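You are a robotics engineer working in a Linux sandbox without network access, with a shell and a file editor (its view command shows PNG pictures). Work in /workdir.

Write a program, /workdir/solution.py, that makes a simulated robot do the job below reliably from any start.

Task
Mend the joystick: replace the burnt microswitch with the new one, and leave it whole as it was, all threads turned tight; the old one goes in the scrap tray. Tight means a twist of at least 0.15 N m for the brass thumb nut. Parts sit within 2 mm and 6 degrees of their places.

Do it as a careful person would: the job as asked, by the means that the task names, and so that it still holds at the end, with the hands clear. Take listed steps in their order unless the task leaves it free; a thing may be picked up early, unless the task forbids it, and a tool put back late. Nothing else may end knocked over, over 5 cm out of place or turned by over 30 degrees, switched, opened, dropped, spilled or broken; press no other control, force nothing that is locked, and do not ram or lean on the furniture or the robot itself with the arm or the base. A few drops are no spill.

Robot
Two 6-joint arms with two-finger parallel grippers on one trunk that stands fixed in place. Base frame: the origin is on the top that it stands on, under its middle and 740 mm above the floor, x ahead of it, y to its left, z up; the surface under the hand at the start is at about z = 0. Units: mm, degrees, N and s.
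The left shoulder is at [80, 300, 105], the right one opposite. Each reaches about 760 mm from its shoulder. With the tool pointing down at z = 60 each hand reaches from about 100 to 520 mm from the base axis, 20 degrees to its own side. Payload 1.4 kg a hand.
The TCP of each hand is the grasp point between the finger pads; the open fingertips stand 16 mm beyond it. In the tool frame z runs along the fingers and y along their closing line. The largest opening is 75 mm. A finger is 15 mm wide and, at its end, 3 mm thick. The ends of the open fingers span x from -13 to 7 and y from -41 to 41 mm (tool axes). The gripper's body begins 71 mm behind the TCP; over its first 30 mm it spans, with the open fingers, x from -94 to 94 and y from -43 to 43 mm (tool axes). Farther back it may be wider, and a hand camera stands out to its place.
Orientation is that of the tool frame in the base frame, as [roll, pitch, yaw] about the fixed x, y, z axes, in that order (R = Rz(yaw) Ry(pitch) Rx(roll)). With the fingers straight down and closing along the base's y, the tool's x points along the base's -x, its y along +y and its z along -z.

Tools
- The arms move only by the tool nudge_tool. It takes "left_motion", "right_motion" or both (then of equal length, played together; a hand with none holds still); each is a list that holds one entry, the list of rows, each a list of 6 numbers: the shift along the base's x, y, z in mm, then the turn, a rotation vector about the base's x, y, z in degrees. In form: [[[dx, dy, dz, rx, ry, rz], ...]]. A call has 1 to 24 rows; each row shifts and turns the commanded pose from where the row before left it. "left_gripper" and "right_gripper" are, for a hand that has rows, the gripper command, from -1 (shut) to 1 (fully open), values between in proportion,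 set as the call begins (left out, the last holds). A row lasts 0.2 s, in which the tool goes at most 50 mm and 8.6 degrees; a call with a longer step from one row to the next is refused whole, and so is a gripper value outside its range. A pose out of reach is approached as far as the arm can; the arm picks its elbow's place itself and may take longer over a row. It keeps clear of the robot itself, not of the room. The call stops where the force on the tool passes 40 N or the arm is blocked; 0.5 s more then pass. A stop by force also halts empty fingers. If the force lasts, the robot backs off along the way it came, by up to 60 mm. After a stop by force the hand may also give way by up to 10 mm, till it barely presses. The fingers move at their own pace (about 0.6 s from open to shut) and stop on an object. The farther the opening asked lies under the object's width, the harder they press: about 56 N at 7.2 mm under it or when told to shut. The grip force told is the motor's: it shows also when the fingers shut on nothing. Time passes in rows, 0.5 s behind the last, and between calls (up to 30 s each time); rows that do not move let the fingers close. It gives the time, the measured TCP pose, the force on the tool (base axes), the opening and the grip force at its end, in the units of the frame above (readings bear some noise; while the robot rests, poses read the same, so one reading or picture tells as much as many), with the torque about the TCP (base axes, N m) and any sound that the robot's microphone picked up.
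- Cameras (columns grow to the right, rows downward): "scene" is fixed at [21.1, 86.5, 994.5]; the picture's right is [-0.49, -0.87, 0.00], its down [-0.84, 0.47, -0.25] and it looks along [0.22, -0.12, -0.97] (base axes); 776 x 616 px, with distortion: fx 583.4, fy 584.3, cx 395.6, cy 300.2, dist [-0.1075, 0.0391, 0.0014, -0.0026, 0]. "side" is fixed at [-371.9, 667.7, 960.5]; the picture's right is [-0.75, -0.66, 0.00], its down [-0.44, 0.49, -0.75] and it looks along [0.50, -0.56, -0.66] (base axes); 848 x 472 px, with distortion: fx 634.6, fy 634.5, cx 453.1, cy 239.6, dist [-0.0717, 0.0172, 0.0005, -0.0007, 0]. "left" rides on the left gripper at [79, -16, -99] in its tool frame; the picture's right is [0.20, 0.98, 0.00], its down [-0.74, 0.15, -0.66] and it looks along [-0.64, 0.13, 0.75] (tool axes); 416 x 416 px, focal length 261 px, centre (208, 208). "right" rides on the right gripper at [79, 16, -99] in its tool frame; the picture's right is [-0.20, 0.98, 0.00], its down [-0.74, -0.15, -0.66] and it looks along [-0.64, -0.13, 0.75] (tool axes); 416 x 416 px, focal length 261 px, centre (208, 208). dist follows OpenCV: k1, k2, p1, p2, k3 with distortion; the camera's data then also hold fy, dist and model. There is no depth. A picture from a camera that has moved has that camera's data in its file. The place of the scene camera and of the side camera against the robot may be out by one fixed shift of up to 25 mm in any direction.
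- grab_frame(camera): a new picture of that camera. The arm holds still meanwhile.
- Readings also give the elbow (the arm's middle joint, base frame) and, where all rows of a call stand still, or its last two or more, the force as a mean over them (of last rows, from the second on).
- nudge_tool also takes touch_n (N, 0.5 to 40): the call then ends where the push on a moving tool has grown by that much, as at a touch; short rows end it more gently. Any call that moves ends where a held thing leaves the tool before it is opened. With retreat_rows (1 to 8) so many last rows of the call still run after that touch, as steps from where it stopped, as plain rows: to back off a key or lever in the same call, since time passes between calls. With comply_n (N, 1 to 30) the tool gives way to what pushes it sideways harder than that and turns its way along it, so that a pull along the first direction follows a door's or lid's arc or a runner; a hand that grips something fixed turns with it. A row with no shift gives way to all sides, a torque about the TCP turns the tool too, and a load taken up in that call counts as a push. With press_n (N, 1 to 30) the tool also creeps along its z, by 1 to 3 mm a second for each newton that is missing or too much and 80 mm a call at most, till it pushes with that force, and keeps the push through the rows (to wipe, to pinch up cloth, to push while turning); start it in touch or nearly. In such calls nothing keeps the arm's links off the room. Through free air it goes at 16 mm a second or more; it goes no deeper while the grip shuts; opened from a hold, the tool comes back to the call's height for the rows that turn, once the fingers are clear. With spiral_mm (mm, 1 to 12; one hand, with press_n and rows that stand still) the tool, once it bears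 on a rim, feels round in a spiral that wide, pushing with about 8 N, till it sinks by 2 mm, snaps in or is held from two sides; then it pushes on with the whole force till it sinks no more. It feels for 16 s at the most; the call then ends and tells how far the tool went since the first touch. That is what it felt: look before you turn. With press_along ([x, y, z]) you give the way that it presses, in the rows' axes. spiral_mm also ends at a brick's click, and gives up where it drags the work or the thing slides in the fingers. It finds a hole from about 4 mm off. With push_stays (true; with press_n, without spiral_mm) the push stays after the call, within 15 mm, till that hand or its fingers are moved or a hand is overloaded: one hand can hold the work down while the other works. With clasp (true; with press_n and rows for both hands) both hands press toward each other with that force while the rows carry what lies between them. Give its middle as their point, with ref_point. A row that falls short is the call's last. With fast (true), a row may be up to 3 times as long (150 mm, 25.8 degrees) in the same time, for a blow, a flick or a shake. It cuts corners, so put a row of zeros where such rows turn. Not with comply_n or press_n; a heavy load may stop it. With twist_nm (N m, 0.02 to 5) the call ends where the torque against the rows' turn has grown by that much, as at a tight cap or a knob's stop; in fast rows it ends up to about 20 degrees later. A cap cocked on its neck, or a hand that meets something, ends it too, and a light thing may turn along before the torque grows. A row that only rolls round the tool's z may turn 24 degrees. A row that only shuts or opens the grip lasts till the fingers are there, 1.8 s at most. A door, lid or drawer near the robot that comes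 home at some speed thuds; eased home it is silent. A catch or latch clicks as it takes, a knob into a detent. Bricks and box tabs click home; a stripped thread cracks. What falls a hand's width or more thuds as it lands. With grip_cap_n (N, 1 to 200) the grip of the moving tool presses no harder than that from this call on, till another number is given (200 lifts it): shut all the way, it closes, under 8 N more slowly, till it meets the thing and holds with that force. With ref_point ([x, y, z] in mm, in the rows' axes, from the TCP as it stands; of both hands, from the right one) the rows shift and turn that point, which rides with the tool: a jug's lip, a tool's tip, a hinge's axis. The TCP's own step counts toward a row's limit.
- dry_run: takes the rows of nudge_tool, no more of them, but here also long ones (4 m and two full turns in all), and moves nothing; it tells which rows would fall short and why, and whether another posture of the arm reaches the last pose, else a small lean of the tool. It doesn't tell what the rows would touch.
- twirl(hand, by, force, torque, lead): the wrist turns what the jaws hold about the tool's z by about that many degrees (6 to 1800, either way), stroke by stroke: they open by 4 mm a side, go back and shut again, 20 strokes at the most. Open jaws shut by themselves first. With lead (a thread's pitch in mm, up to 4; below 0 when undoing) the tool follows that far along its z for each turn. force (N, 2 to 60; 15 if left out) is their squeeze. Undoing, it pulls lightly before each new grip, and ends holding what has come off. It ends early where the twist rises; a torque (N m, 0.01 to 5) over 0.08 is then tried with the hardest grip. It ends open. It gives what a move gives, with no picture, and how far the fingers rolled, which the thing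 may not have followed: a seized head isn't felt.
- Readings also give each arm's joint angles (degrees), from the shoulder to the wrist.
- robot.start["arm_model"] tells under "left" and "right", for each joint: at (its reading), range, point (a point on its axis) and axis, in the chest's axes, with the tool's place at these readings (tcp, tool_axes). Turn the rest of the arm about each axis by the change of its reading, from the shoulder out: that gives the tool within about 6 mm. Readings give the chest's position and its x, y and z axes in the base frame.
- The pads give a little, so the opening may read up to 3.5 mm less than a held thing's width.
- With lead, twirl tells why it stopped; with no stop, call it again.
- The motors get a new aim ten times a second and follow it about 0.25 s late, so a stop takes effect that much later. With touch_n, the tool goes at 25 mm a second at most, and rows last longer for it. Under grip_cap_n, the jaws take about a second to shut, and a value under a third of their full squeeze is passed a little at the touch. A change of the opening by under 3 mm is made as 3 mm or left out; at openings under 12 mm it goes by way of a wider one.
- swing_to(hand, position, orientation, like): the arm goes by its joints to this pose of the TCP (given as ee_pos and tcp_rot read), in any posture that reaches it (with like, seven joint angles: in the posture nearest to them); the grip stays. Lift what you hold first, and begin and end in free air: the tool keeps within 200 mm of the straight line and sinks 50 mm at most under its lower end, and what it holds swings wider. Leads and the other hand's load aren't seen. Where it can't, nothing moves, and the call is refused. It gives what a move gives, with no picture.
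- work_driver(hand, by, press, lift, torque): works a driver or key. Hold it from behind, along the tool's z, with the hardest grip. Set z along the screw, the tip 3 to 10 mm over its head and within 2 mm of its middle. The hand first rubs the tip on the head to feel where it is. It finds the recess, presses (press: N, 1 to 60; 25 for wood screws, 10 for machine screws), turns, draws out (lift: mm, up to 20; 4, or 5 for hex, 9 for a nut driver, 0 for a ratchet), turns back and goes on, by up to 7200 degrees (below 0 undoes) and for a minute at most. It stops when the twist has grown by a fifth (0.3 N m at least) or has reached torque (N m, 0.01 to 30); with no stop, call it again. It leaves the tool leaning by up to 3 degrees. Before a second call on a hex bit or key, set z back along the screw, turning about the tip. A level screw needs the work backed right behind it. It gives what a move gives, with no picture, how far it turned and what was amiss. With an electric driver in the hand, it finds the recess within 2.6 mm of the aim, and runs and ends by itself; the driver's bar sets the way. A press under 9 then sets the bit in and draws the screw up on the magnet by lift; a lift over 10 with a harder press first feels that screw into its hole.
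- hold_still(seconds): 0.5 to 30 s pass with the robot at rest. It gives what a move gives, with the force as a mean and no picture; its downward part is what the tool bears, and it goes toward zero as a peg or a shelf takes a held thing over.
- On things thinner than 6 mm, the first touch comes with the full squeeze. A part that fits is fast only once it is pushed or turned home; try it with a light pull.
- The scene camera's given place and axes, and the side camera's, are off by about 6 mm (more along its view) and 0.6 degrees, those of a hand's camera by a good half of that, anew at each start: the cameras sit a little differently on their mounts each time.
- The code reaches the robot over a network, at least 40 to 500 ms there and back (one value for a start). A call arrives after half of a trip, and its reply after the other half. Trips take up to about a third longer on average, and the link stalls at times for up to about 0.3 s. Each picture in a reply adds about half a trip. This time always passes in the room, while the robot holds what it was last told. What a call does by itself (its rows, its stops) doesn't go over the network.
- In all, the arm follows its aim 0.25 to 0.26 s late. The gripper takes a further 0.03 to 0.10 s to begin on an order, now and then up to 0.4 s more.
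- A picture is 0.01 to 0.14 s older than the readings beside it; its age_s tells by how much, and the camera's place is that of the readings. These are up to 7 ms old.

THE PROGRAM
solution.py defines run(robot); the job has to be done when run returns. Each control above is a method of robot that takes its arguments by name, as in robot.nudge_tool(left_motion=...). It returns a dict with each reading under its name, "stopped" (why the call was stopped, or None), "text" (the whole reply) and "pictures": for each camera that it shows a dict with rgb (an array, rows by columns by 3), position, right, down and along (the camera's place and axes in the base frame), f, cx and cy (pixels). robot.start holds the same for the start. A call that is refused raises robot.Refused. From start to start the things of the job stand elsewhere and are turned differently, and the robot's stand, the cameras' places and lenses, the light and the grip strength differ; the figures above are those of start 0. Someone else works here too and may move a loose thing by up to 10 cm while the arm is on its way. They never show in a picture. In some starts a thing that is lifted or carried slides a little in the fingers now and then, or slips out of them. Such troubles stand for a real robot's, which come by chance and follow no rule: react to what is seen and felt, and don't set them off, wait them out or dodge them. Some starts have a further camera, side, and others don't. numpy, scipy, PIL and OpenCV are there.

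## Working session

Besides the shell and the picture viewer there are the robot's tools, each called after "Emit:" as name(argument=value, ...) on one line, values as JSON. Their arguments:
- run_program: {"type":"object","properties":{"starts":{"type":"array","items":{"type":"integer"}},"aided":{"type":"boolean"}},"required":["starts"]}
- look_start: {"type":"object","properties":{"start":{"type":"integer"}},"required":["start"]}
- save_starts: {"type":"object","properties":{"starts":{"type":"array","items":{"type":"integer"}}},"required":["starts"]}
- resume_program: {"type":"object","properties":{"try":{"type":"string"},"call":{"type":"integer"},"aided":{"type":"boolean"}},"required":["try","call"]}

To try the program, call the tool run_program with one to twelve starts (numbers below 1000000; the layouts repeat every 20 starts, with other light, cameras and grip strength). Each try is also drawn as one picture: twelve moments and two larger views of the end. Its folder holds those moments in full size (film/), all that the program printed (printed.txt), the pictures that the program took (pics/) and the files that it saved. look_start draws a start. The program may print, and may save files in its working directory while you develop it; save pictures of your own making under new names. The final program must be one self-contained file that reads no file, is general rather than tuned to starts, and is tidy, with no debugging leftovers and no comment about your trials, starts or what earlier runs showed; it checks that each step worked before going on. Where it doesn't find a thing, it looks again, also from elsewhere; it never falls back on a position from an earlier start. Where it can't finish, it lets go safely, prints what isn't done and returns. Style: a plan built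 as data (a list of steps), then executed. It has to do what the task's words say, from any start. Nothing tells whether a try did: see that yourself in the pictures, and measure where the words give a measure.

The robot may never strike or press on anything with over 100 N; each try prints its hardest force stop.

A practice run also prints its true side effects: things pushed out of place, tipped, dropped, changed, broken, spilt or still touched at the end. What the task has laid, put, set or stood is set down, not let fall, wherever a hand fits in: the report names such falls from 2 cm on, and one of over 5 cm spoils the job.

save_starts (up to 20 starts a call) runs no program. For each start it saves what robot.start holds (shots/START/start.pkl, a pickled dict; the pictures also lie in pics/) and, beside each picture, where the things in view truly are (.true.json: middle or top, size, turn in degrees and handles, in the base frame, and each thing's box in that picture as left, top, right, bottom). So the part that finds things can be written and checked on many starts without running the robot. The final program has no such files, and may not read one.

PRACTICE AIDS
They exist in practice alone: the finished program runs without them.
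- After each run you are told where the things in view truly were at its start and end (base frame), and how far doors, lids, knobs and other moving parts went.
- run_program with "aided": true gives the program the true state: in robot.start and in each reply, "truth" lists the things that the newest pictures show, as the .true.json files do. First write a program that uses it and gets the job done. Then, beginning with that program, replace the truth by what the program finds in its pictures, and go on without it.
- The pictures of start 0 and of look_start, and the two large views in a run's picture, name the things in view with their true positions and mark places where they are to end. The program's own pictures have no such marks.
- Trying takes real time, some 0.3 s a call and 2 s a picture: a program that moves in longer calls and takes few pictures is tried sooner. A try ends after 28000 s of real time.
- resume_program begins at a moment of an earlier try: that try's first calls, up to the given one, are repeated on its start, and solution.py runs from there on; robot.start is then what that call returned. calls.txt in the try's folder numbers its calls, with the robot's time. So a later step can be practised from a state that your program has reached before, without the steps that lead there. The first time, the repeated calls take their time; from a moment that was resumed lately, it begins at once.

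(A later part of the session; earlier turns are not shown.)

Emit:
run_program(starts=[3001,3003,3006,3007,3009,3010,3014,3015,3016,3017,3018,3019])

```text
start 3001: the program ran to its end; ended at 887 s after 433 calls; force stops 0; side effects: none; picture: runs/031_start3001/film.png
truly, at the start (base frame, mm): microswitch middle [83.0, 51.0, 5.0], turned 141.0 degrees; microswitch middle [198.0, -34.0, 93.0], turned 0.0 degrees; link board middle [198.0, -60.0, 101.0], turned -90.0 degrees; gate plate middle [198.0, -60.0, 109.0], turned -90.0 degrees; dust guard middle [198.0, -60.0, 118.0], turned -90.0 degrees; brass thumb nut middle [198.0, -15.0, 128.0], turned -90.0 degrees; brass thumb nut middle [198.0, -105.0, 128.0], turned -90.0 degrees; burnt microswitch middle [172.0, -60.0, 93.0], turned 90.0 degrees; scrap tray top [188.0, -186.0, 14.0], turned 4.0 degrees; duster middle [249.0, 385.0, 23.0], its own corners [[237.0, 473.0, 25.0], [230.0, 387.0, 5.0], [210.0, 329.0, 10.0], [328.0, 386.0, 6.0]], 19% lying open; rag tub middle [240.0, 385.0, 20.0], turned -90.0 degrees; fuses case middle [617.0, 292.0, 32.0], turned -92.0 degrees; scrap tray middle [188.0, -186.0, 21.0], turned 4.0 degrees; joystick leaflet middle [564.0, -85.0, 133.0], turned -90.0 degrees; springs case middle [610.0, 460.0, 32.0], turned -87.0 degrees; joystick kit board middle [270.0, -60.0, 5.0], turned -90.0 degrees
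truly, at the end (base frame, mm): microswitch middle [172.0, -60.0, 93.0], turned 90.0 degrees; microswitch middle [198.0, -34.0, 93.0], turned 0.0 degrees; link board middle [198.0, -61.0, 101.0], turned -90.0 degrees; gate plate middle [197.0, -60.0, 109.0], turned -90.0 degrees; dust guard middle [198.0, -61.0, 118.0], turned -90.0 degrees; brass thumb nut middle [198.0, -15.0, 128.0], turned 92.0 degrees; brass thumb nut middle [198.0, -105.0, 128.0], turned -69.0 degrees; burnt microswitch middle [188.0, -185.0, 19.0], turned 46.0 degrees; scrap tray top [188.0, -186.0, 14.0], turned 4.0 degrees; duster middle [249.0, 385.0, 23.0], its own corners [[237.0, 473.0, 25.0], [230.0, 387.0, 5.0], [210.0, 329.0, 10.0], [328.0, 386.0, 6.0]], 19% lying open; rag tub middle [240.0, 385.0, 20.0], turned -90.0 degrees; scrap tray middle [188.0, -186.0, 21.0], turned 4.0 degrees; springs case middle [610.0, 460.0, 32.0], turned -87.0 degrees; fuses case middle [617.0, 292.0, 32.0], turned -92.0 degrees; hinges case middle [607.0, -565.0, 32.0], turned -95.0 degrees; joystick kit board middle [270.0, -60.0, 5.0], turned -90.0 degrees
The joystick is mended.

start 3003: the program ran to its end; ended at 809 s after 406 calls; force stops 0; side effects: none; picture: runs/031_start3003/film.png
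truly, at the start (base frame, mm): microswitch middle [93.0, 33.0, 5.0], turned 76.0 degrees; microswitch middle [198.0, 16.0, 93.0], turned 0.0 degrees; link board middle [198.0, -10.0, 101.0], turned -90.0 degrees; gate plate middle [198.0, -10.0, 109.0], turned -90.0 degrees; dust guard middle [198.0, -10.0, 118.0], turned -90.0 degrees; brass thumb nut middle [198.0, 35.0, 128.0], turned -90.0 degrees; brass thumb nut middle [198.0, -55.0, 128.0], turned -90.0 degrees; burnt microswitch middle [172.0, -10.0, 93.0], turned 90.0 degrees; scrap tray top [200.0, -151.0, 14.0], turned -71.0 degrees; duster middle [249.0, 435.0, 23.0], its own corners [[237.0, 523.0, 25.0], [230.0, 437.0, 5.0], [210.0, 379.0, 10.0], [328.0, 436.0, 6.0]], 19% lying open; rag tub middle [240.0, 435.0, 20.0], turned -90.0 degrees; fuses case middle [617.0, 342.0, 32.0], turned -92.0 degrees; joystick leaflet middle [530.0, -87.0, 133.0], turned -87.0 degrees; scrap tray middle [200.0, -151.0, 21.0], turned -71.0 degrees; springs case middle [610.0, 510.0, 32.0], turned -87.0 degrees; hinges case middle [607.0, -515.0, 32.0], turned -95.0 degrees
truly, at the end (base frame, mm): microswitch middle [173.0, -10.0, 93.0], turned 88.0 degrees; microswitch middle [199.0, 15.0, 93.0], turned -2.0 degrees; link board middle [198.0, -10.0, 101.0], turned -92.0 degrees; gate plate middle [198.0, -10.0, 109.0], turned -92.0 degrees; dust guard middle [198.0, -11.0, 118.0], turned -92.0 degrees; brass thumb nut middle [200.0, 34.0, 128.0], turned 99.0 degrees; brass thumb nut middle [197.0, -56.0, 128.0], turned 116.0 degrees; burnt microswitch middle [200.0, -151.0, 19.0], turned 124.0 degrees; scrap tray top [200.0, -151.0, 14.0], turned -71.0 degrees; duster middle [249.0, 435.0, 23.0], its own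 corners [[237.0, 523.0, 25.0], [230.0, 437.0, 5.0], [210.0, 379.0, 10.0], [328.0, 436.0, 6.0]], 19% lying open; rag tub middle [240.0, 435.0, 20.0], turned -90.0 degrees; scrap tray middle [200.0, -151.0, 21.0], turned -71.0 degrees; fuses case middle [617.0, 342.0, 32.0], turned -92.0 degrees; hinges case middle [607.0, -515.0, 32.0], turned -95.0 degrees; springs case middle [610.0, 510.0, 32.0], turned -87.0 degrees; joystick leaflet middle [530.0, -87.0, 133.0], turned -87.0 degrees
The burnt switch does not show clearly in the hand.
The joystick is mended.

start 3006: the program ran to its end; ended at 875 s after 428 calls; force stops 0; side effects: none; picture: runs/031_start3006/film.png
truly, at the start (base frame, mm): microswitch middle [137.0, 99.0, 5.0], turned -165.0 degrees; microswitch middle [274.0, 90.0, 93.0], turned -90.0 degrees; link board middle [248.0, 90.0, 101.0], turned -90.0 degrees; gate plate middle [248.0, 90.0, 109.0], turned -90.0 degrees; dust guard middle [248.0, 90.0, 118.0], turned -90.0 degrees; brass thumb nut middle [248.0, 135.0, 128.0], turned -90.0 degrees; brass thumb nut middle [248.0, 45.0, 128.0], turned -90.0 degrees; burnt microswitch middle [222.0, 90.0, 93.0], turned 90.0 degrees; scrap tray top [240.0, -125.0, 14.0], turned -90.0 degrees; joystick kit board middle [320.0, 90.0, 5.0], turned -90.0 degrees; scrap tray middle [240.0, -125.0, 21.0], turned -90.0 degrees; arcade joystick middle [248.0, 90.0, 70.0], turned -90.0 degrees; duster middle [299.0, 535.0, 23.0], its own corners [[287.0, 623.0, 25.0], [280.0, 537.0, 5.0], [260.0, 479.0, 10.0], [378.0, 536.0, 6.0]], 19% lying open; rag tub middle [290.0, 535.0, 20.0], turned -90.0 degrees; hinges case middle [657.0, -415.0, 32.0], turned -95.0 degrees; fuses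 case middle [667.0, 442.0, 32.0], turned -92.0 degrees
truly, at the end (base frame, mm): microswitch middle [223.0, 90.0, 93.0], turned 90.0 degrees; microswitch middle [275.0, 91.0, 93.0], turned -90.0 degrees; link board middle [249.0, 91.0, 101.0], turned -90.0 degrees; gate plate middle [249.0, 91.0, 109.0], turned -89.0 degrees; dust guard middle [249.0, 91.0, 118.0], turned -90.0 degrees; brass thumb nut middle [249.0, 135.0, 128.0], turned -95.0 degrees; brass thumb nut middle [249.0, 45.0, 128.0], turned -105.0 degrees; burnt microswitch middle [241.0, -126.0, 19.0], turned 75.0 degrees; scrap tray top [240.0, -125.0, 14.0], turned -90.0 degrees; duster middle [299.0, 535.0, 23.0], its own corners [[287.0, 623.0, 25.0], [280.0, 537.0, 5.0], [260.0, 479.0, 10.0], [378.0, 536.0, 6.0]], 19% lying open; rag tub middle [290.0, 535.0, 20.0], turned -90.0 degrees; scrap tray middle [240.0, -125.0, 21.0], turned -90.0 degrees; arcade joystick middle [249.0, 90.0, 70.0], turned -90.0 degrees; joystick kit board middle [320.0, 90.0, 5.0], turned -90.0 degrees; hinges case middle [657.0, -415.0, 32.0], turned -95.0 degrees; fuses case middle [667.0, 442.0, 32.0], turned -92.0 degrees
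The joystick is mended.

start 3007: the program ran to its end; ended at 758 s after 385 calls; force stops 0; side effects: none; picture: runs/031_start3007/film.png
truly, at the start (base frame, mm): microswitch middle [279.0, 169.0, 15.0], turned 33.0 degrees; link board middle [248.0, -10.0, 101.0], turned -90.0 degrees; gate plate middle [248.0, -10.0, 109.0], turned -90.0 degrees; dust guard middle [248.0, -10.0, 118.0], turned -90.0 degrees; brass thumb nut middle [248.0, 35.0, 128.0], turned -90.0 degrees; brass thumb nut middle [248.0, -55.0, 128.0], turned -90.0 degrees; burnt microswitch middle [222.0, -10.0, 93.0], turned 90.0 degrees; scrap tray top [240.0, -225.0, 14.0], turned -90.0 degrees; duster middle [299.0, 435.0, 23.0], its own corners [[287.0, 523.0, 25.0], [280.0, 437.0, 5.0], [260.0, 379.0, 10.0], [378.0, 436.0, 6.0]], 19% lying open; scrap tray middle [240.0, -225.0, 21.0], turned -90.0 degrees; rag tub middle [290.0, 435.0, 20.0], turned -90.0 degrees; fuses case middle [667.0, 342.0, 32.0], turned -92.0 degrees; joystick kit board middle [320.0, -10.0, 5.0], turned -90.0 degrees; joystick leaflet middle [614.0, -44.0, 133.0], turned -92.0 degrees; arcade joystick middle [248.0, -10.0, 70.0], turned -90.0 degrees; springs case middle [660.0, 510.0, 32.0], turned -87.0 degrees
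truly, at the end (base frame, mm): microswitch middle [222.0, -10.0, 93.0], turned 89.0 degrees; link board middle [247.0, -10.0, 101.0], turned -90.0 degrees; gate plate middle [248.0, -10.0, 109.0], turned -90.0 degrees; dust guard middle [248.0, -11.0, 118.0], turned -90.0 degrees; brass thumb nut middle [248.0, 35.0, 128.0], turned 88.0 degrees; brass thumb nut middle [248.0, -55.0, 128.0], turned 107.0 degrees; burnt microswitch middle [240.0, -225.0, 19.0], turned 88.0 degrees; scrap tray top [240.0, -225.0, 14.0], turned -90.0 degrees; duster middle [299.0, 435.0, 23.0], its own corners [[287.0, 523.0, 25.0], [280.0, 437.0, 5.0], [260.0, 379.0, 10.0], [378.0, 436.0, 6.0]], 19% lying open; rag tub middle [290.0, 435.0, 20.0], turned -90.0 degrees; scrap tray middle [240.0, -225.0, 21.0], turned -90.0 degrees; hinges case middle [657.0, -515.0, 32.0], turned -95.0 degrees; fuses case middle [667.0, 342.0, 32.0], turned -92.0 degrees; springs case middle [660.0, 510.0, 32.0], turned -87.0 degrees; arcade joystick middle [248.0, -10.0, 70.0], turned -90.0 degrees; joystick kit board middle [320.0, -10.0, 5.0], turned -90.0 degrees
The joystick is mended.

start 3009: the program ran to its end; ended at 795 s after 408 calls; force stops 0; side effects: none; picture: runs/031_start3009/film.png
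truly, at the start (base frame, mm): microswitch middle [173.0, 158.0, 5.0], turned 97.0 degrees; microswitch middle [274.0, -10.0, 93.0], turned -90.0 degrees; link board middle [248.0, -10.0, 101.0], turned -90.0 degrees; gate plate middle [248.0, -10.0, 109.0], turned -90.0 degrees; dust guard middle [248.0, -10.0, 118.0], turned -90.0 degrees; brass thumb nut middle [248.0, 35.0, 128.0], turned -90.0 degrees; brass thumb nut middle [248.0, -55.0, 128.0], turned -90.0 degrees; burnt microswitch middle [222.0, -10.0, 93.0], turned 90.0 degrees; scrap tray top [240.0, -225.0, 14.0], turned -90.0 degrees; duster middle [299.0, 435.0, 23.0], its own corners [[287.0, 523.0, 25.0], [280.0, 437.0, 5.0], [260.0, 379.0, 10.0], [378.0, 436.0, 6.0]], 19% lying open; scrap tray middle [240.0, -225.0, 21.0], turned -90.0 degrees; rag tub middle [290.0, 435.0, 20.0], turned -90.0 degrees; fuses case middle [667.0, 342.0, 32.0], turned -92.0 degrees; joystick kit board middle [320.0, -10.0, 5.0], turned -90.0 degrees; arcade joystick middle [248.0, -10.0, 70.0], turned -90.0 degrees; springs case middle [660.0, 510.0, 32.0], turned -87.0 degrees
truly, at the end (base frame, mm): microswitch middle [221.0, -10.0, 93.0], turned 89.0 degrees; microswitch middle [274.0, -10.0, 93.0], turned -91.0 degrees; link board middle [247.0, -10.0, 101.0], turned -90.0 degrees; gate plate middle [247.0, -10.0, 109.0], turned -90.0 degrees; dust guard middle [247.0, -10.0, 118.0], turned -90.0 degrees; brass thumb nut middle [248.0, 35.0, 128.0], turned 129.0 degrees; brass thumb nut middle [247.0, -55.0, 128.0], turned 102.0 degrees; burnt microswitch middle [240.0, -224.0, 19.0], turned 90.0 degrees; scrap tray top [240.0, -225.0, 14.0], turned -90.0 degrees; duster middle [299.0, 435.0, 23.0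], its own corners [[287.0, 523.0, 25.0], [280.0, 437.0, 5.0], [260.0, 379.0, 10.0], [378.0, 436.0, 6.0]], 19% lying open; rag tub middle [290.0, 435.0, 20.0], turned -90.0 degrees; scrap tray middle [240.0, -225.0, 21.0], turned -90.0 degrees; hinges case middle [657.0, -515.0, 32.0], turned -95.0 degrees; fuses case middle [667.0, 342.0, 32.0], turned -92.0 degrees; springs case middle [660.0, 510.0, 32.0], turned -87.0 degrees; arcade joystick middle [248.0, -10.0, 70.0], turned -90.0 degrees
The burnt switch does not show clearly in the hand.
The joystick is mended.

start 3010: the program ran to its end; ended at 899 s after 424 calls; force stops 0; side effects: none; picture: runs/031_start3010/film.png
truly, at the start (base frame, mm): microswitch middle [279.0, 128.0, 15.0], turned 99.0 degrees; microswitch middle [274.0, -10.0, 93.0], turned -90.0 degrees; link board middle [248.0, -10.0, 101.0], turned -90.0 degrees; gate plate middle [248.0, -10.0, 109.0], turned -90.0 degrees; dust guard middle [248.0, -10.0, 118.0], turned -90.0 degrees; brass thumb nut middle [248.0, 35.0, 128.0], turned -90.0 degrees; brass thumb nut middle [248.0, -55.0, 128.0], turned -90.0 degrees; burnt microswitch middle [222.0, -10.0, 93.0], turned 90.0 degrees; scrap tray top [240.0, -225.0, 14.0], turned -90.0 degrees; duster middle [299.0, 435.0, 23.0], its own corners [[287.0, 523.0, 25.0], [280.0, 437.0, 5.0], [260.0, 379.0, 10.0], [378.0, 436.0, 6.0]], 19% lying open; scrap tray middle [240.0, -225.0, 21.0], turned -90.0 degrees; rag tub middle [290.0, 435.0, 20.0], turned -90.0 degrees; fuses case middle [667.0, 342.0, 32.0], turned -92.0 degrees; joystick leaflet middle [596.0, -49.0, 133.0], turned -90.0 degrees; joystick kit board middle [320.0, -10.0, 5.0], turned -90.0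 degrees; arcade joystick middle [248.0, -10.0, 70.0], turned -90.0 degrees
truly, at the end (base frame, mm): microswitch middle [222.0, -9.0, 93.0], turned 90.0 degrees; microswitch middle [273.0, -10.0, 93.0], turned -90.0 degrees; link board middle [247.0, -10.0, 101.0], turned -90.0 degrees; gate plate middle [248.0, -10.0, 109.0], turned -90.0 degrees; dust guard middle [248.0, -10.0, 117.0], turned -90.0 degrees; brass thumb nut middle [248.0, 35.0, 128.0], turned 91.0 degrees; brass thumb nut middle [248.0, -55.0, 128.0], turned 109.0 degrees; burnt microswitch middle [241.0, -224.0, 19.0], turned 90.0 degrees; scrap tray top [240.0, -225.0, 14.0], turned -90.0 degrees; duster middle [299.0, 435.0, 23.0], its own corners [[287.0, 523.0, 25.0], [280.0, 437.0, 5.0], [260.0, 379.0, 10.0], [378.0, 436.0, 6.0]], 19% lying open; rag tub middle [290.0, 435.0, 20.0], turned -90.0 degrees; scrap tray middle [240.0, -225.0, 21.0], turned -90.0 degrees; fuses case middle [667.0, 342.0, 32.0], turned -92.0 degrees; springs case middle [660.0, 510.0, 32.0], turned -87.0 degrees; hinges case middle [657.0, -515.0, 32.0], turned -95.0 degrees; arcade joystick middle [248.0, -10.0, 70.0], turned -90.0 degrees
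The joystick is mended.

start 3014: the program ran to its end; ended at 814 s after 418 calls; force stops 0; side effects: none; picture: runs/031_start3014/film.png
truly, at the start (base frame, mm): microswitch middle [81.0, 113.0, 5.0], turned -50.0 degrees; microswitch middle [248.0, 64.0, 93.0], turned -180.0 degrees; microswitch middle [248.0, 116.0, 93.0], turned 0.0 degrees; link board middle [248.0, 90.0, 101.0], turned -90.0 degrees; gate plate middle [248.0, 90.0, 109.0], turned -90.0 degrees; dust guard middle [248.0, 90.0, 118.0], turned -90.0 degrees; brass thumb nut middle [248.0, 135.0, 128.0], turned -90.0 degrees; brass thumb nut middle [248.0, 45.0, 128.0], turned -90.0 degrees; burnt microswitch middle [222.0, 90.0, 93.0], turned 90.0 degrees; scrap tray top [240.0, -125.0, 14.0], turned -90.0 degrees; joystick kit board middle [320.0, 90.0, 5.0], turned -90.0 degrees; scrap tray middle [240.0, -125.0, 21.0], turned -90.0 degrees; arcade joystick middle [248.0, 90.0, 70.0], turned -90.0 degrees; duster middle [299.0, 535.0, 23.0], its own corners [[287.0, 623.0, 25.0], [280.0, 537.0, 5.0], [260.0, 479.0, 10.0], [378.0, 536.0, 6.0]], 19% lying open; rag tub middle [290.0, 535.0, 20.0], turned -90.0 degrees; joystick leaflet middle [612.0, 91.0, 133.0], turned -87.0 degrees
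truly, at the end (base frame, mm): microswitch middle [222.0, 90.0, 93.0], turned 90.0 degrees; microswitch middle [247.0, 64.0, 93.0], turned 180.0 degrees; microswitch middle [274.0, 90.0, 93.0], turned -90.0 degrees; microswitch middle [247.0, 116.0, 93.0], turned 0.0 degrees; link board middle [248.0, 90.0, 101.0], turned -89.0 degrees; gate plate middle [248.0, 90.0, 109.0], turned -90.0 degrees; dust guard middle [247.0, 90.0, 118.0], turned -91.0 degrees; brass thumb nut middle [248.0, 135.0, 128.0], turned -98.0 degrees; brass thumb nut middle [248.0, 45.0, 128.0], turned 62.0 degrees; burnt microswitch middle [240.0, -125.0, 19.0], turned 75.0 degrees; scrap tray top [240.0, -125.0, 14.0], turned -90.0 degrees; duster middle [299.0, 535.0, 23.0], its own corners [[287.0, 623.0, 25.0], [280.0, 537.0, 5.0], [260.0, 479.0, 10.0], [378.0, 536.0, 6.0]], 19% lying open; rag tub middle [290.0, 535.0, 20.0], turned -90.0 degrees; scrap tray middle [240.0, -125.0, 21.0], turned -90.0 degrees; arcade joystick middle [248.0, 90.0, 70.0], turned -90.0 degrees; joystick kit board middle [320.0, 90.0, 5.0], turned -90.0 degrees
The joystick is mended.

start 3015: the program ran to its end; ended at 805 s after 405 calls; force stops 0; side effects: none; picture: runs/031_start3015/film.png
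truly, at the start (base frame, mm): microswitch middle [137.0, 99.0, 5.0], turned -13.0 degrees; link board middle [248.0, 90.0, 101.0], turned -90.0 degrees; gate plate middle [248.0, 90.0, 109.0], turned -90.0 degrees; dust guard middle [248.0, 90.0, 118.0], turned -90.0 degrees; brass thumb nut middle [248.0, 135.0, 128.0], turned -90.0 degrees; brass thumb nut middle [248.0, 45.0, 128.0], turned -90.0 degrees; burnt microswitch middle [222.0, 90.0, 93.0], turned 90.0 degrees; scrap tray top [240.0, -125.0, 14.0], turned -90.0 degrees; joystick kit board middle [320.0, 90.0, 5.0], turned -90.0 degrees; scrap tray middle [240.0, -125.0, 21.0], turned -90.0 degrees; arcade joystick middle [248.0, 90.0, 70.0], turned -90.0 degrees; duster middle [299.0, 535.0, 23.0], its own corners [[287.0, 623.0, 25.0], [280.0, 537.0, 5.0], [260.0, 479.0, 10.0], [378.0, 536.0, 6.0]], 19% lying open; rag tub middle [290.0, 535.0, 20.0], turned -90.0 degrees; hinges case middle [657.0, -415.0, 32.0], turned -95.0 degrees; fuses case middle [667.0, 442.0, 32.0], turned -92.0 degrees; joystick leaflet middle [618.0, 47.0, 133.0], turned -89.0 degrees
truly, at the end (base frame, mm): microswitch middle [222.0, 90.0, 93.0], turned 90.0 degrees; link board middle [247.0, 90.0, 101.0], turned -90.0 degrees; gate plate middle [248.0, 91.0, 109.0], turned -90.0 degrees; dust guard middle [248.0, 91.0, 118.0], turned -90.0 degrees; brass thumb nut middle [248.0, 135.0, 128.0], turned -124.0 degrees; brass thumb nut middle [248.0, 45.0, 128.0], turned 119.0 degrees; burnt microswitch middle [241.0, -126.0, 19.0], turned 75.0 degrees; scrap tray top [240.0, -125.0, 14.0], turned -90.0 degrees; duster middle [299.0, 535.0, 23.0], its own corners [[287.0, 623.0, 25.0], [280.0, 537.0, 5.0], [260.0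, 479.0, 10.0], [378.0, 536.0, 6.0]], 19% lying open; rag tub middle [290.0, 535.0, 20.0], turned -90.0 degrees; scrap tray middle [240.0, -125.0, 21.0], turned -90.0 degrees; arcade joystick middle [248.0, 90.0, 70.0], turned -90.0 degrees; hinges case middle [657.0, -415.0, 32.0], turned -95.0 degrees; joystick kit board middle [320.0, 90.0, 5.0], turned -90.0 degrees; fuses case middle [667.0, 442.0, 32.0], turned -92.0 degrees; springs case middle [660.0, 610.0, 32.0], turned -87.0 degrees
The joystick is mended.

start 3016: the program ran to its end; ended at 844 s after 435 calls; force stops 0; side effects: none; picture: runs/031_start3016/film.png
truly, at the start (base frame, mm): microswitch middle [309.0, 191.0, 15.0], turned -108.0 degrees; link board middle [248.0, -10.0, 101.0], turned -90.0 degrees; gate plate middle [248.0, -10.0, 109.0], turned -90.0 degrees; dust guard middle [248.0, -10.0, 118.0], turned -90.0 degrees; brass thumb nut middle [248.0, 35.0, 128.0], turned -90.0 degrees; brass thumb nut middle [248.0, -55.0, 128.0], turned -90.0 degrees; burnt microswitch middle [222.0, -10.0, 93.0], turned 90.0 degrees; scrap tray top [240.0, -225.0, 14.0], turned -90.0 degrees; duster middle [299.0, 435.0, 23.0], its own corners [[287.0, 523.0, 25.0], [280.0, 437.0, 5.0], [260.0, 379.0, 10.0], [378.0, 436.0, 6.0]], 19% lying open; scrap tray middle [240.0, -225.0, 21.0], turned -90.0 degrees; rag tub middle [290.0, 435.0, 20.0], turned -90.0 degrees; fuses case middle [667.0, 342.0, 32.0], turned -92.0 degrees; joystick kit board middle [320.0, -10.0, 5.0], turned -90.0 degrees; joystick leaflet middle [583.0, -30.0, 133.0], turned -87.0 degrees; arcade joystick middle [248.0, -10.0, 70.0], turned -90.0 degrees; springs case middle [660.0, 510.0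, 32.0], turned -87.0 degrees
truly, at the end (base frame, mm): microswitch middle [222.0, -10.0, 93.0], turned 90.0 degrees; link board middle [247.0, -10.0, 101.0], turned -90.0 degrees; gate plate middle [248.0, -10.0, 109.0], turned -90.0 degrees; dust guard middle [249.0, -10.0, 118.0], turned -90.0 degrees; brass thumb nut middle [248.0, 35.0, 128.0], turned 151.0 degrees; brass thumb nut middle [248.0, -55.0, 128.0], turned 85.0 degrees; burnt microswitch middle [241.0, -226.0, 19.0], turned 90.0 degrees; scrap tray top [240.0, -225.0, 14.0], turned -90.0 degrees; duster middle [299.0, 435.0, 23.0], its own corners [[287.0, 523.0, 25.0], [280.0, 437.0, 5.0], [260.0, 379.0, 10.0], [378.0, 436.0, 6.0]], 19% lying open; rag tub middle [290.0, 435.0, 20.0], turned -90.0 degrees; scrap tray middle [240.0, -225.0, 21.0], turned -90.0 degrees; hinges case middle [657.0, -515.0, 32.0], turned -95.0 degrees; springs case middle [660.0, 510.0, 32.0], turned -87.0 degrees; fuses case middle [667.0, 342.0, 32.0], turned -92.0 degrees; arcade joystick middle [248.0, -10.0, 70.0], turned -90.0 degrees; joystick kit board middle [320.0, -10.0, 5.0], turned -90.0 degrees
The burnt switch does not show clearly in the hand.
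The joystick is mended.

start 3017: the program ran to its end; ended at 786 s after 399 calls; force stops 0; side effects: none; picture: runs/031_start3017/film.png
truly, at the start (base frame, mm): microswitch middle [212.0, 126.0, 15.0], turned -17.0 degrees; link board middle [248.0, -10.0, 101.0], turned -90.0 degrees; gate plate middle [248.0, -10.0, 109.0], turned -90.0 degrees; dust guard middle [248.0, -10.0, 118.0], turned -90.0 degrees; brass thumb nut middle [248.0, 35.0, 128.0], turned -90.0 degrees; brass thumb nut middle [248.0, -55.0, 128.0], turned -90.0 degrees; burnt microswitch middle [222.0, -10.0, 93.0], turned 90.0 degrees; scrap tray top [240.0, -225.0, 14.0], turned -90.0 degrees; duster middle [299.0, 435.0, 23.0], its own corners [[287.0, 523.0, 25.0], [280.0, 437.0, 5.0], [260.0, 379.0, 10.0], [378.0, 436.0, 6.0]], 19% lying open; scrap tray middle [240.0, -225.0, 21.0], turned -90.0 degrees; rag tub middle [290.0, 435.0, 20.0], turned -90.0 degrees; fuses case middle [667.0, 342.0, 32.0], turned -92.0 degrees; joystick kit board middle [320.0, -10.0, 5.0], turned -90.0 degrees; arcade joystick middle [248.0, -10.0, 70.0], turned -90.0 degrees; joystick leaflet middle [580.0, 6.0, 133.0], turned -89.0 degrees; springs case middle [660.0, 510.0, 32.0], turned -87.0 degrees
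truly, at the end (base frame, mm): microswitch middle [222.0, -10.0, 93.0], turned 90.0 degrees; link board middle [248.0, -10.0, 101.0], turned -90.0 degrees; gate plate middle [248.0, -10.0, 109.0], turned -90.0 degrees; dust guard middle [248.0, -11.0, 117.0], turned -90.0 degrees; brass thumb nut middle [248.0, 35.0, 128.0], turned 77.0 degrees; brass thumb nut middle [248.0, -55.0, 128.0], turned 94.0 degrees; burnt microswitch middle [241.0, -224.0, 19.0], turned 90.0 degrees; scrap tray top [240.0, -225.0, 14.0], turned -90.0 degrees; duster middle [299.0, 435.0, 23.0], its own corners [[287.0, 523.0, 25.0], [280.0, 437.0, 5.0], [260.0, 379.0, 10.0], [378.0, 436.0, 6.0]], 19% lying open; rag tub middle [290.0, 435.0, 20.0], turned -90.0 degrees; scrap tray middle [240.0, -225.0, 21.0], turned -90.0 degrees; hinges case middle [657.0, -515.0, 32.0], turned -95.0 degrees; fuses case middle [667.0, 342.0, 32.0], turned -92.0 degrees; springs case middle [660.0, 510.0, 32.0], turned -87.0 degrees; arcade joystick middle [248.0, -10.0, 70.0], turned -90.0 degrees; joystick kit board middle [320.0, -10.0, 5.0], turned -90.0 degrees
The joystick is mended.

start 3018: the program ran to its end; ended at 936 s after 438 calls; force stops 0; side effects: none; picture: runs/031_start3018/film.png
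truly, at the start (base frame, mm): microswitch middle [312.0, 155.0, 15.0], turned -11.0 degrees; link board middle [248.0, -10.0, 101.0], turned -90.0 degrees; gate plate middle [248.0, -10.0, 109.0], turned -90.0 degrees; dust guard middle [248.0, -10.0, 118.0], turned -90.0 degrees; brass thumb nut middle [248.0, 35.0, 128.0], turned -90.0 degrees; brass thumb nut middle [248.0, -55.0, 128.0], turned -90.0 degrees; burnt microswitch middle [222.0, -10.0, 93.0], turned 90.0 degrees; scrap tray top [240.0, -225.0, 14.0], turned -90.0 degrees; duster middle [299.0, 435.0, 23.0], its own corners [[287.0, 523.0, 25.0], [280.0, 437.0, 5.0], [260.0, 379.0, 10.0], [378.0, 436.0, 6.0]], 19% lying open; scrap tray middle [240.0, -225.0, 21.0], turned -90.0 degrees; rag tub middle [290.0, 435.0, 20.0], turned -90.0 degrees; fuses case middle [667.0, 342.0, 32.0], turned -92.0 degrees; joystick leaflet middle [589.0, -48.0, 133.0], turned -92.0 degrees; joystick kit board middle [320.0, -10.0, 5.0], turned -90.0 degrees; arcade joystick middle [248.0, -10.0, 70.0], turned -90.0 degrees; springs case middle [660.0, 510.0, 32.0], turned -87.0 degrees
truly, at the end (base frame, mm): microswitch middle [222.0, -10.0, 93.0], turned 90.0 degrees; link board middle [248.0, -10.0, 101.0], turned -90.0 degrees; gate plate middle [248.0, -10.0, 109.0], turned -90.0 degrees; dust guard middle [249.0, -10.0, 117.0], turned -91.0 degrees; brass thumb nut middle [248.0, 35.0, 128.0], turned 76.0 degrees; brass thumb nut middle [248.0, -55.0, 128.0], turned 100.0 degrees; burnt microswitch middle [242.0, -224.0, 19.0], turned 89.0 degrees; scrap tray top [240.0, -225.0, 14.0], turned -90.0 degrees; duster middle [299.0, 435.0, 23.0], its own corners [[287.0, 523.0, 25.0], [280.0, 437.0,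 5.0], [260.0, 379.0, 10.0], [378.0, 436.0, 6.0]], 19% lying open; rag tub middle [290.0, 435.0, 20.0], turned -90.0 degrees; scrap tray middle [240.0, -225.0, 21.0], turned -90.0 degrees; springs case middle [660.0, 510.0, 32.0], turned -87.0 degrees; fuses case middle [667.0, 342.0, 32.0], turned -92.0 degrees; hinges case middle [657.0, -515.0, 32.0], turned -95.0 degrees; arcade joystick middle [248.0, -10.0, 70.0], turned -90.0 degrees; joystick kit board middle [320.0, -10.0, 5.0], turned -90.0 degrees
The joystick is mended.

start 3019: the program ran to its end; ended at 769 s after 403 calls; force stops 0; side effects: none; picture: runs/031_start3019/film.png
truly, at the start (base frame, mm): microswitch middle [266.0, 129.0, 15.0], turned 174.0 degrees; link board middle [248.0, -60.0, 101.0], turned -90.0 degrees; gate plate middle [248.0, -60.0, 109.0], turned -90.0 degrees; dust guard middle [248.0, -60.0, 118.0], turned -90.0 degrees; brass thumb nut middle [248.0, -15.0, 128.0], turned -90.0 degrees; brass thumb nut middle [248.0, -105.0, 128.0], turned -90.0 degrees; burnt microswitch middle [222.0, -60.0, 93.0], turned 90.0 degrees; scrap tray top [240.0, -275.0, 14.0], turned -90.0 degrees; duster middle [299.0, 385.0, 23.0], its own corners [[287.0, 473.0, 25.0], [280.0, 387.0, 5.0], [260.0, 329.0, 10.0], [378.0, 386.0, 6.0]], 19% lying open; rag tub middle [290.0, 385.0, 20.0], turned -90.0 degrees; scrap tray middle [240.0, -275.0, 21.0], turned -90.0 degrees; joystick leaflet middle [601.0, -136.0, 133.0], turned -94.0 degrees; joystick kit board middle [320.0, -60.0, 5.0], turned -90.0 degrees; fuses case middle [667.0, 292.0, 32.0], turned -92.0 degrees; arcade joystick middle [248.0, -60.0, 70.0], turned -90.0 degrees; springs case middle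 [660.0, 460.0, 32.0], turned -87.0 degrees
truly, at the end (base frame, mm): microswitch middle [222.0, -60.0, 93.0], turned 90.0 degrees; link board middle [249.0, -60.0, 101.0], turned -90.0 degrees; gate plate middle [249.0, -60.0, 109.0], turned -90.0 degrees; dust guard middle [249.0, -60.0, 118.0], turned -90.0 degrees; brass thumb nut middle [248.0, -15.0, 128.0], turned 29.0 degrees; brass thumb nut middle [248.0, -105.0, 128.0], turned -96.0 degrees; burnt microswitch middle [238.0, -274.0, 19.0], turned 60.0 degrees; scrap tray top [241.0, -274.0, 14.0], turned -90.0 degrees; duster middle [299.0, 385.0, 23.0], its own corners [[287.0, 473.0, 25.0], [280.0, 387.0, 5.0], [260.0, 329.0, 10.0], [378.0, 386.0, 6.0]], 19% lying open; rag tub middle [290.0, 385.0, 20.0], turned -90.0 degrees; scrap tray middle [241.0, -274.0, 21.0], turned -90.0 degrees; springs case middle [660.0, 460.0, 32.0], turned -87.0 degrees; arcade joystick middle [248.0, -60.0, 70.0], turned -90.0 degrees; joystick kit board middle [320.0, -60.0, 5.0], turned -90.0 degrees; fuses case middle [667.0, 292.0, 32.0], turned -92.0 degrees; hinges case middle [657.0, -565.0, 32.0], turned -95.0 degrees
The joystick is mended.
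```

```bash
cd /workdir; cmp solution.py final_v9.py && echo "solution.py is the file of run 031"; ls runs/031_start3001; for d in runs/031_*; do echo "$d: $(tr '\n' '|' < $d/printed.txt)"; done; grep -n "open(\|exec(\|import \|pickle\|truth\|print(" solution.py
```

```text
solution.py is the file of run 031
calls.txt
film
film.png
pics
printed.txt
solution.py
runs/031_start3001: The joystick is mended.|
runs/031_start3003: The burnt switch does not show clearly in the hand.|The joystick is mended.|
runs/031_start3006: The joystick is mended.|
runs/031_start3007: The joystick is mended.|
runs/031_start3009: The burnt switch does not show clearly in the hand.|The joystick is mended.|
runs/031_start3010: The joystick is mended.|
runs/031_start3014: The joystick is mended.|
runs/031_start3015: The joystick is mended.|
runs/031_start3016: The burnt switch does not show clearly in the hand.|The joystick is mended.|
runs/031_start3017: The joystick is mended.|
runs/031_start3018: The joystick is mended.|
runs/031_start3019: The joystick is mended.|
6:from dataclasses import dataclass
7:from itertools import product
9:import cv2
10:import numpy as np
11:from scipy.linalg import block_diag
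12:from scipy.ndimage import gaussian_filter1d, grey_opening, minimum_filter
13:from scipy.spatial.transform import Rotation
1672:            print(f"The {part.name} does not show clearly in the hand.")
2163:            print(f"Trouble: {trouble}.")
2168:            print(f"Trouble: {trouble}.")
2180:            print("Not done:", "; ".join(words for _, _, words in PLAN[k:]))
2182:    print("The joystick is mended.")
```

View /workdir/runs/031_start3003/film.png

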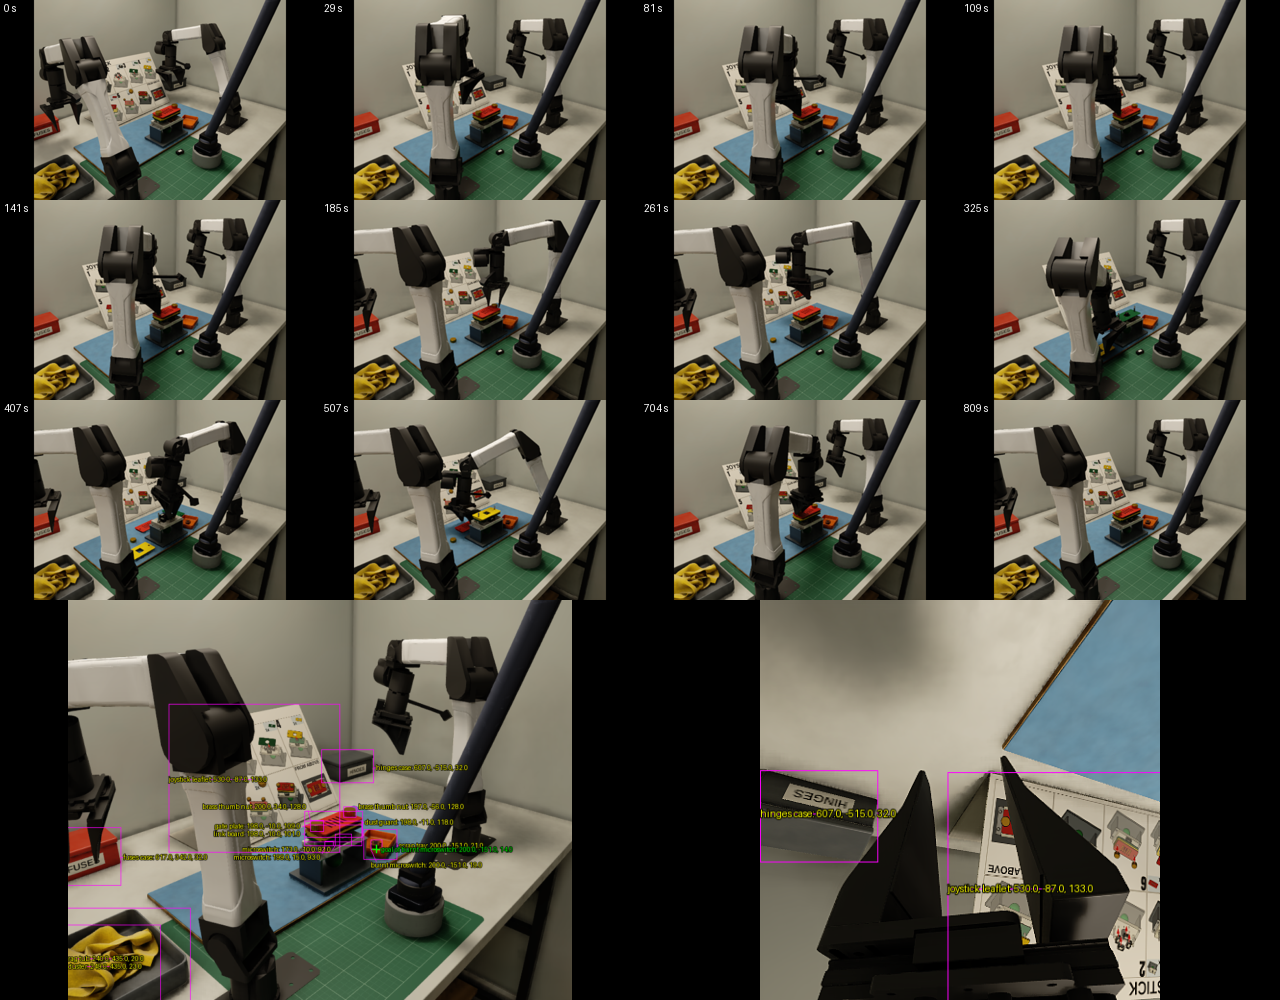

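```bash
cd /workdir; tail -45 runs/031_start3003/calls.txt | cut -c1-200; grep -n "twist" dev/f_hand.py; ls runs | tr '\n' ' ' | cut -c1-2500
```

```text
362 718.0 s nudge_tool
363 721.5 s nudge_tool
364 725.0 s nudge_tool
365 728.5 s nudge_tool
366 732.1 s nudge_tool
367 733.0 s nudge_tool
368 734.6 s nudge_tool
369 740.5 s nudge_tool
370 742.7 s nudge_tool
371 742.7 s grab_frame
372 745.1 s nudge_tool
373 747.3 s nudge_tool
374 747.4 s grab_frame
375 749.7 s nudge_tool
376 749.8 s grab_frame
377 751.0 s nudge_tool
378 752.2 s nudge_tool
379 753.4 s nudge_tool
380 754.6 s nudge_tool
381 755.8 s nudge_tool
382 757.0 s nudge_tool
383 758.1 s nudge_tool
384 759.1 s nudge_tool
385 760.7 s nudge_tool
386 766.0 s nudge_tool
387 770.3 s nudge_tool
388 770.4 s grab_frame
389 772.8 s nudge_tool
390 775.0 s nudge_tool
391 775.0 s grab_frame
392 776.2 s nudge_tool
393 777.4 s nudge_tool
394 778.7 s nudge_tool
395 780.0 s nudge_tool
396 781.2 s nudge_tool
397 782.5 s nudge_tool
398 783.5 s nudge_tool
399 785.1 s nudge_tool
400 789.4 s nudge_tool
401 794.5 s nudge_tool
402 794.5 s grab_frame
403 800.1 s nudge_tool
404 804.1 s nudge_tool
405 804.2 s grab_frame
406 808.6 s nudge_tool
98:        self.twist = reply[self.name + "_ft_torque"][2]
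002_start0 003_start0 004_start0 005_start1 005_start10 005_start2 005_start7 006_start0 006_start2 007_start0 007_start2 008_start19 008_start2 009_start2 010_start2 011_start2 012_start0 012_start1 012_start12 012_start13 012_start16 012_start19 012_start2 012_start3 012_start5 012_start6 012_start8 012_start9 013_start0 013_start1 013_start13 013_start2 013_start5 013_start8 014_start0 014_start1 014_start5 015_start13 015_start8 016_start20 016_start21 016_start22 016_start23 016_start25 016_start26 016_start28 016_start29 016_start32 016_start33 016_start36 016_start39 017_start20 017_start21 017_start22 017_start23 017_start24 017_start27 017_start28 017_start30 017_start31 017_start32 017_start33 017_start39 018_start2 018_start22 018_start24 018_start4 019_start2 019_start3 020_start29 020_start50 020_start60 021_start101 021_start108 021_start112 021_start200 021_start202 021_start203 021_start211 021_start213 021_start219 021_start304 021_start400 021_start414 022_start108 022_start1101 022_start1113 022_start119 022_start1208 022_start1213 022_start200 022_start202 022_start203 022_start211 022_start304 022_start400 023_start2000 023_start2001 023_start2002 023_start2003 023_start2004 023_start2005 023_start2006 023_start2007 023_start2008 023_start2011 023_start2012 023_start2013 024_start2001 025_start2001 026_start2007 027_start2006 028_start2006 029_start2006 030_start2007 031_start3001 031_start3003 031_start3006 031_start3007 031_start3009 031_start3010 031_start3014 031_start3015 031_start3016 031_start3017 031_start3018 031_start3019 
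```

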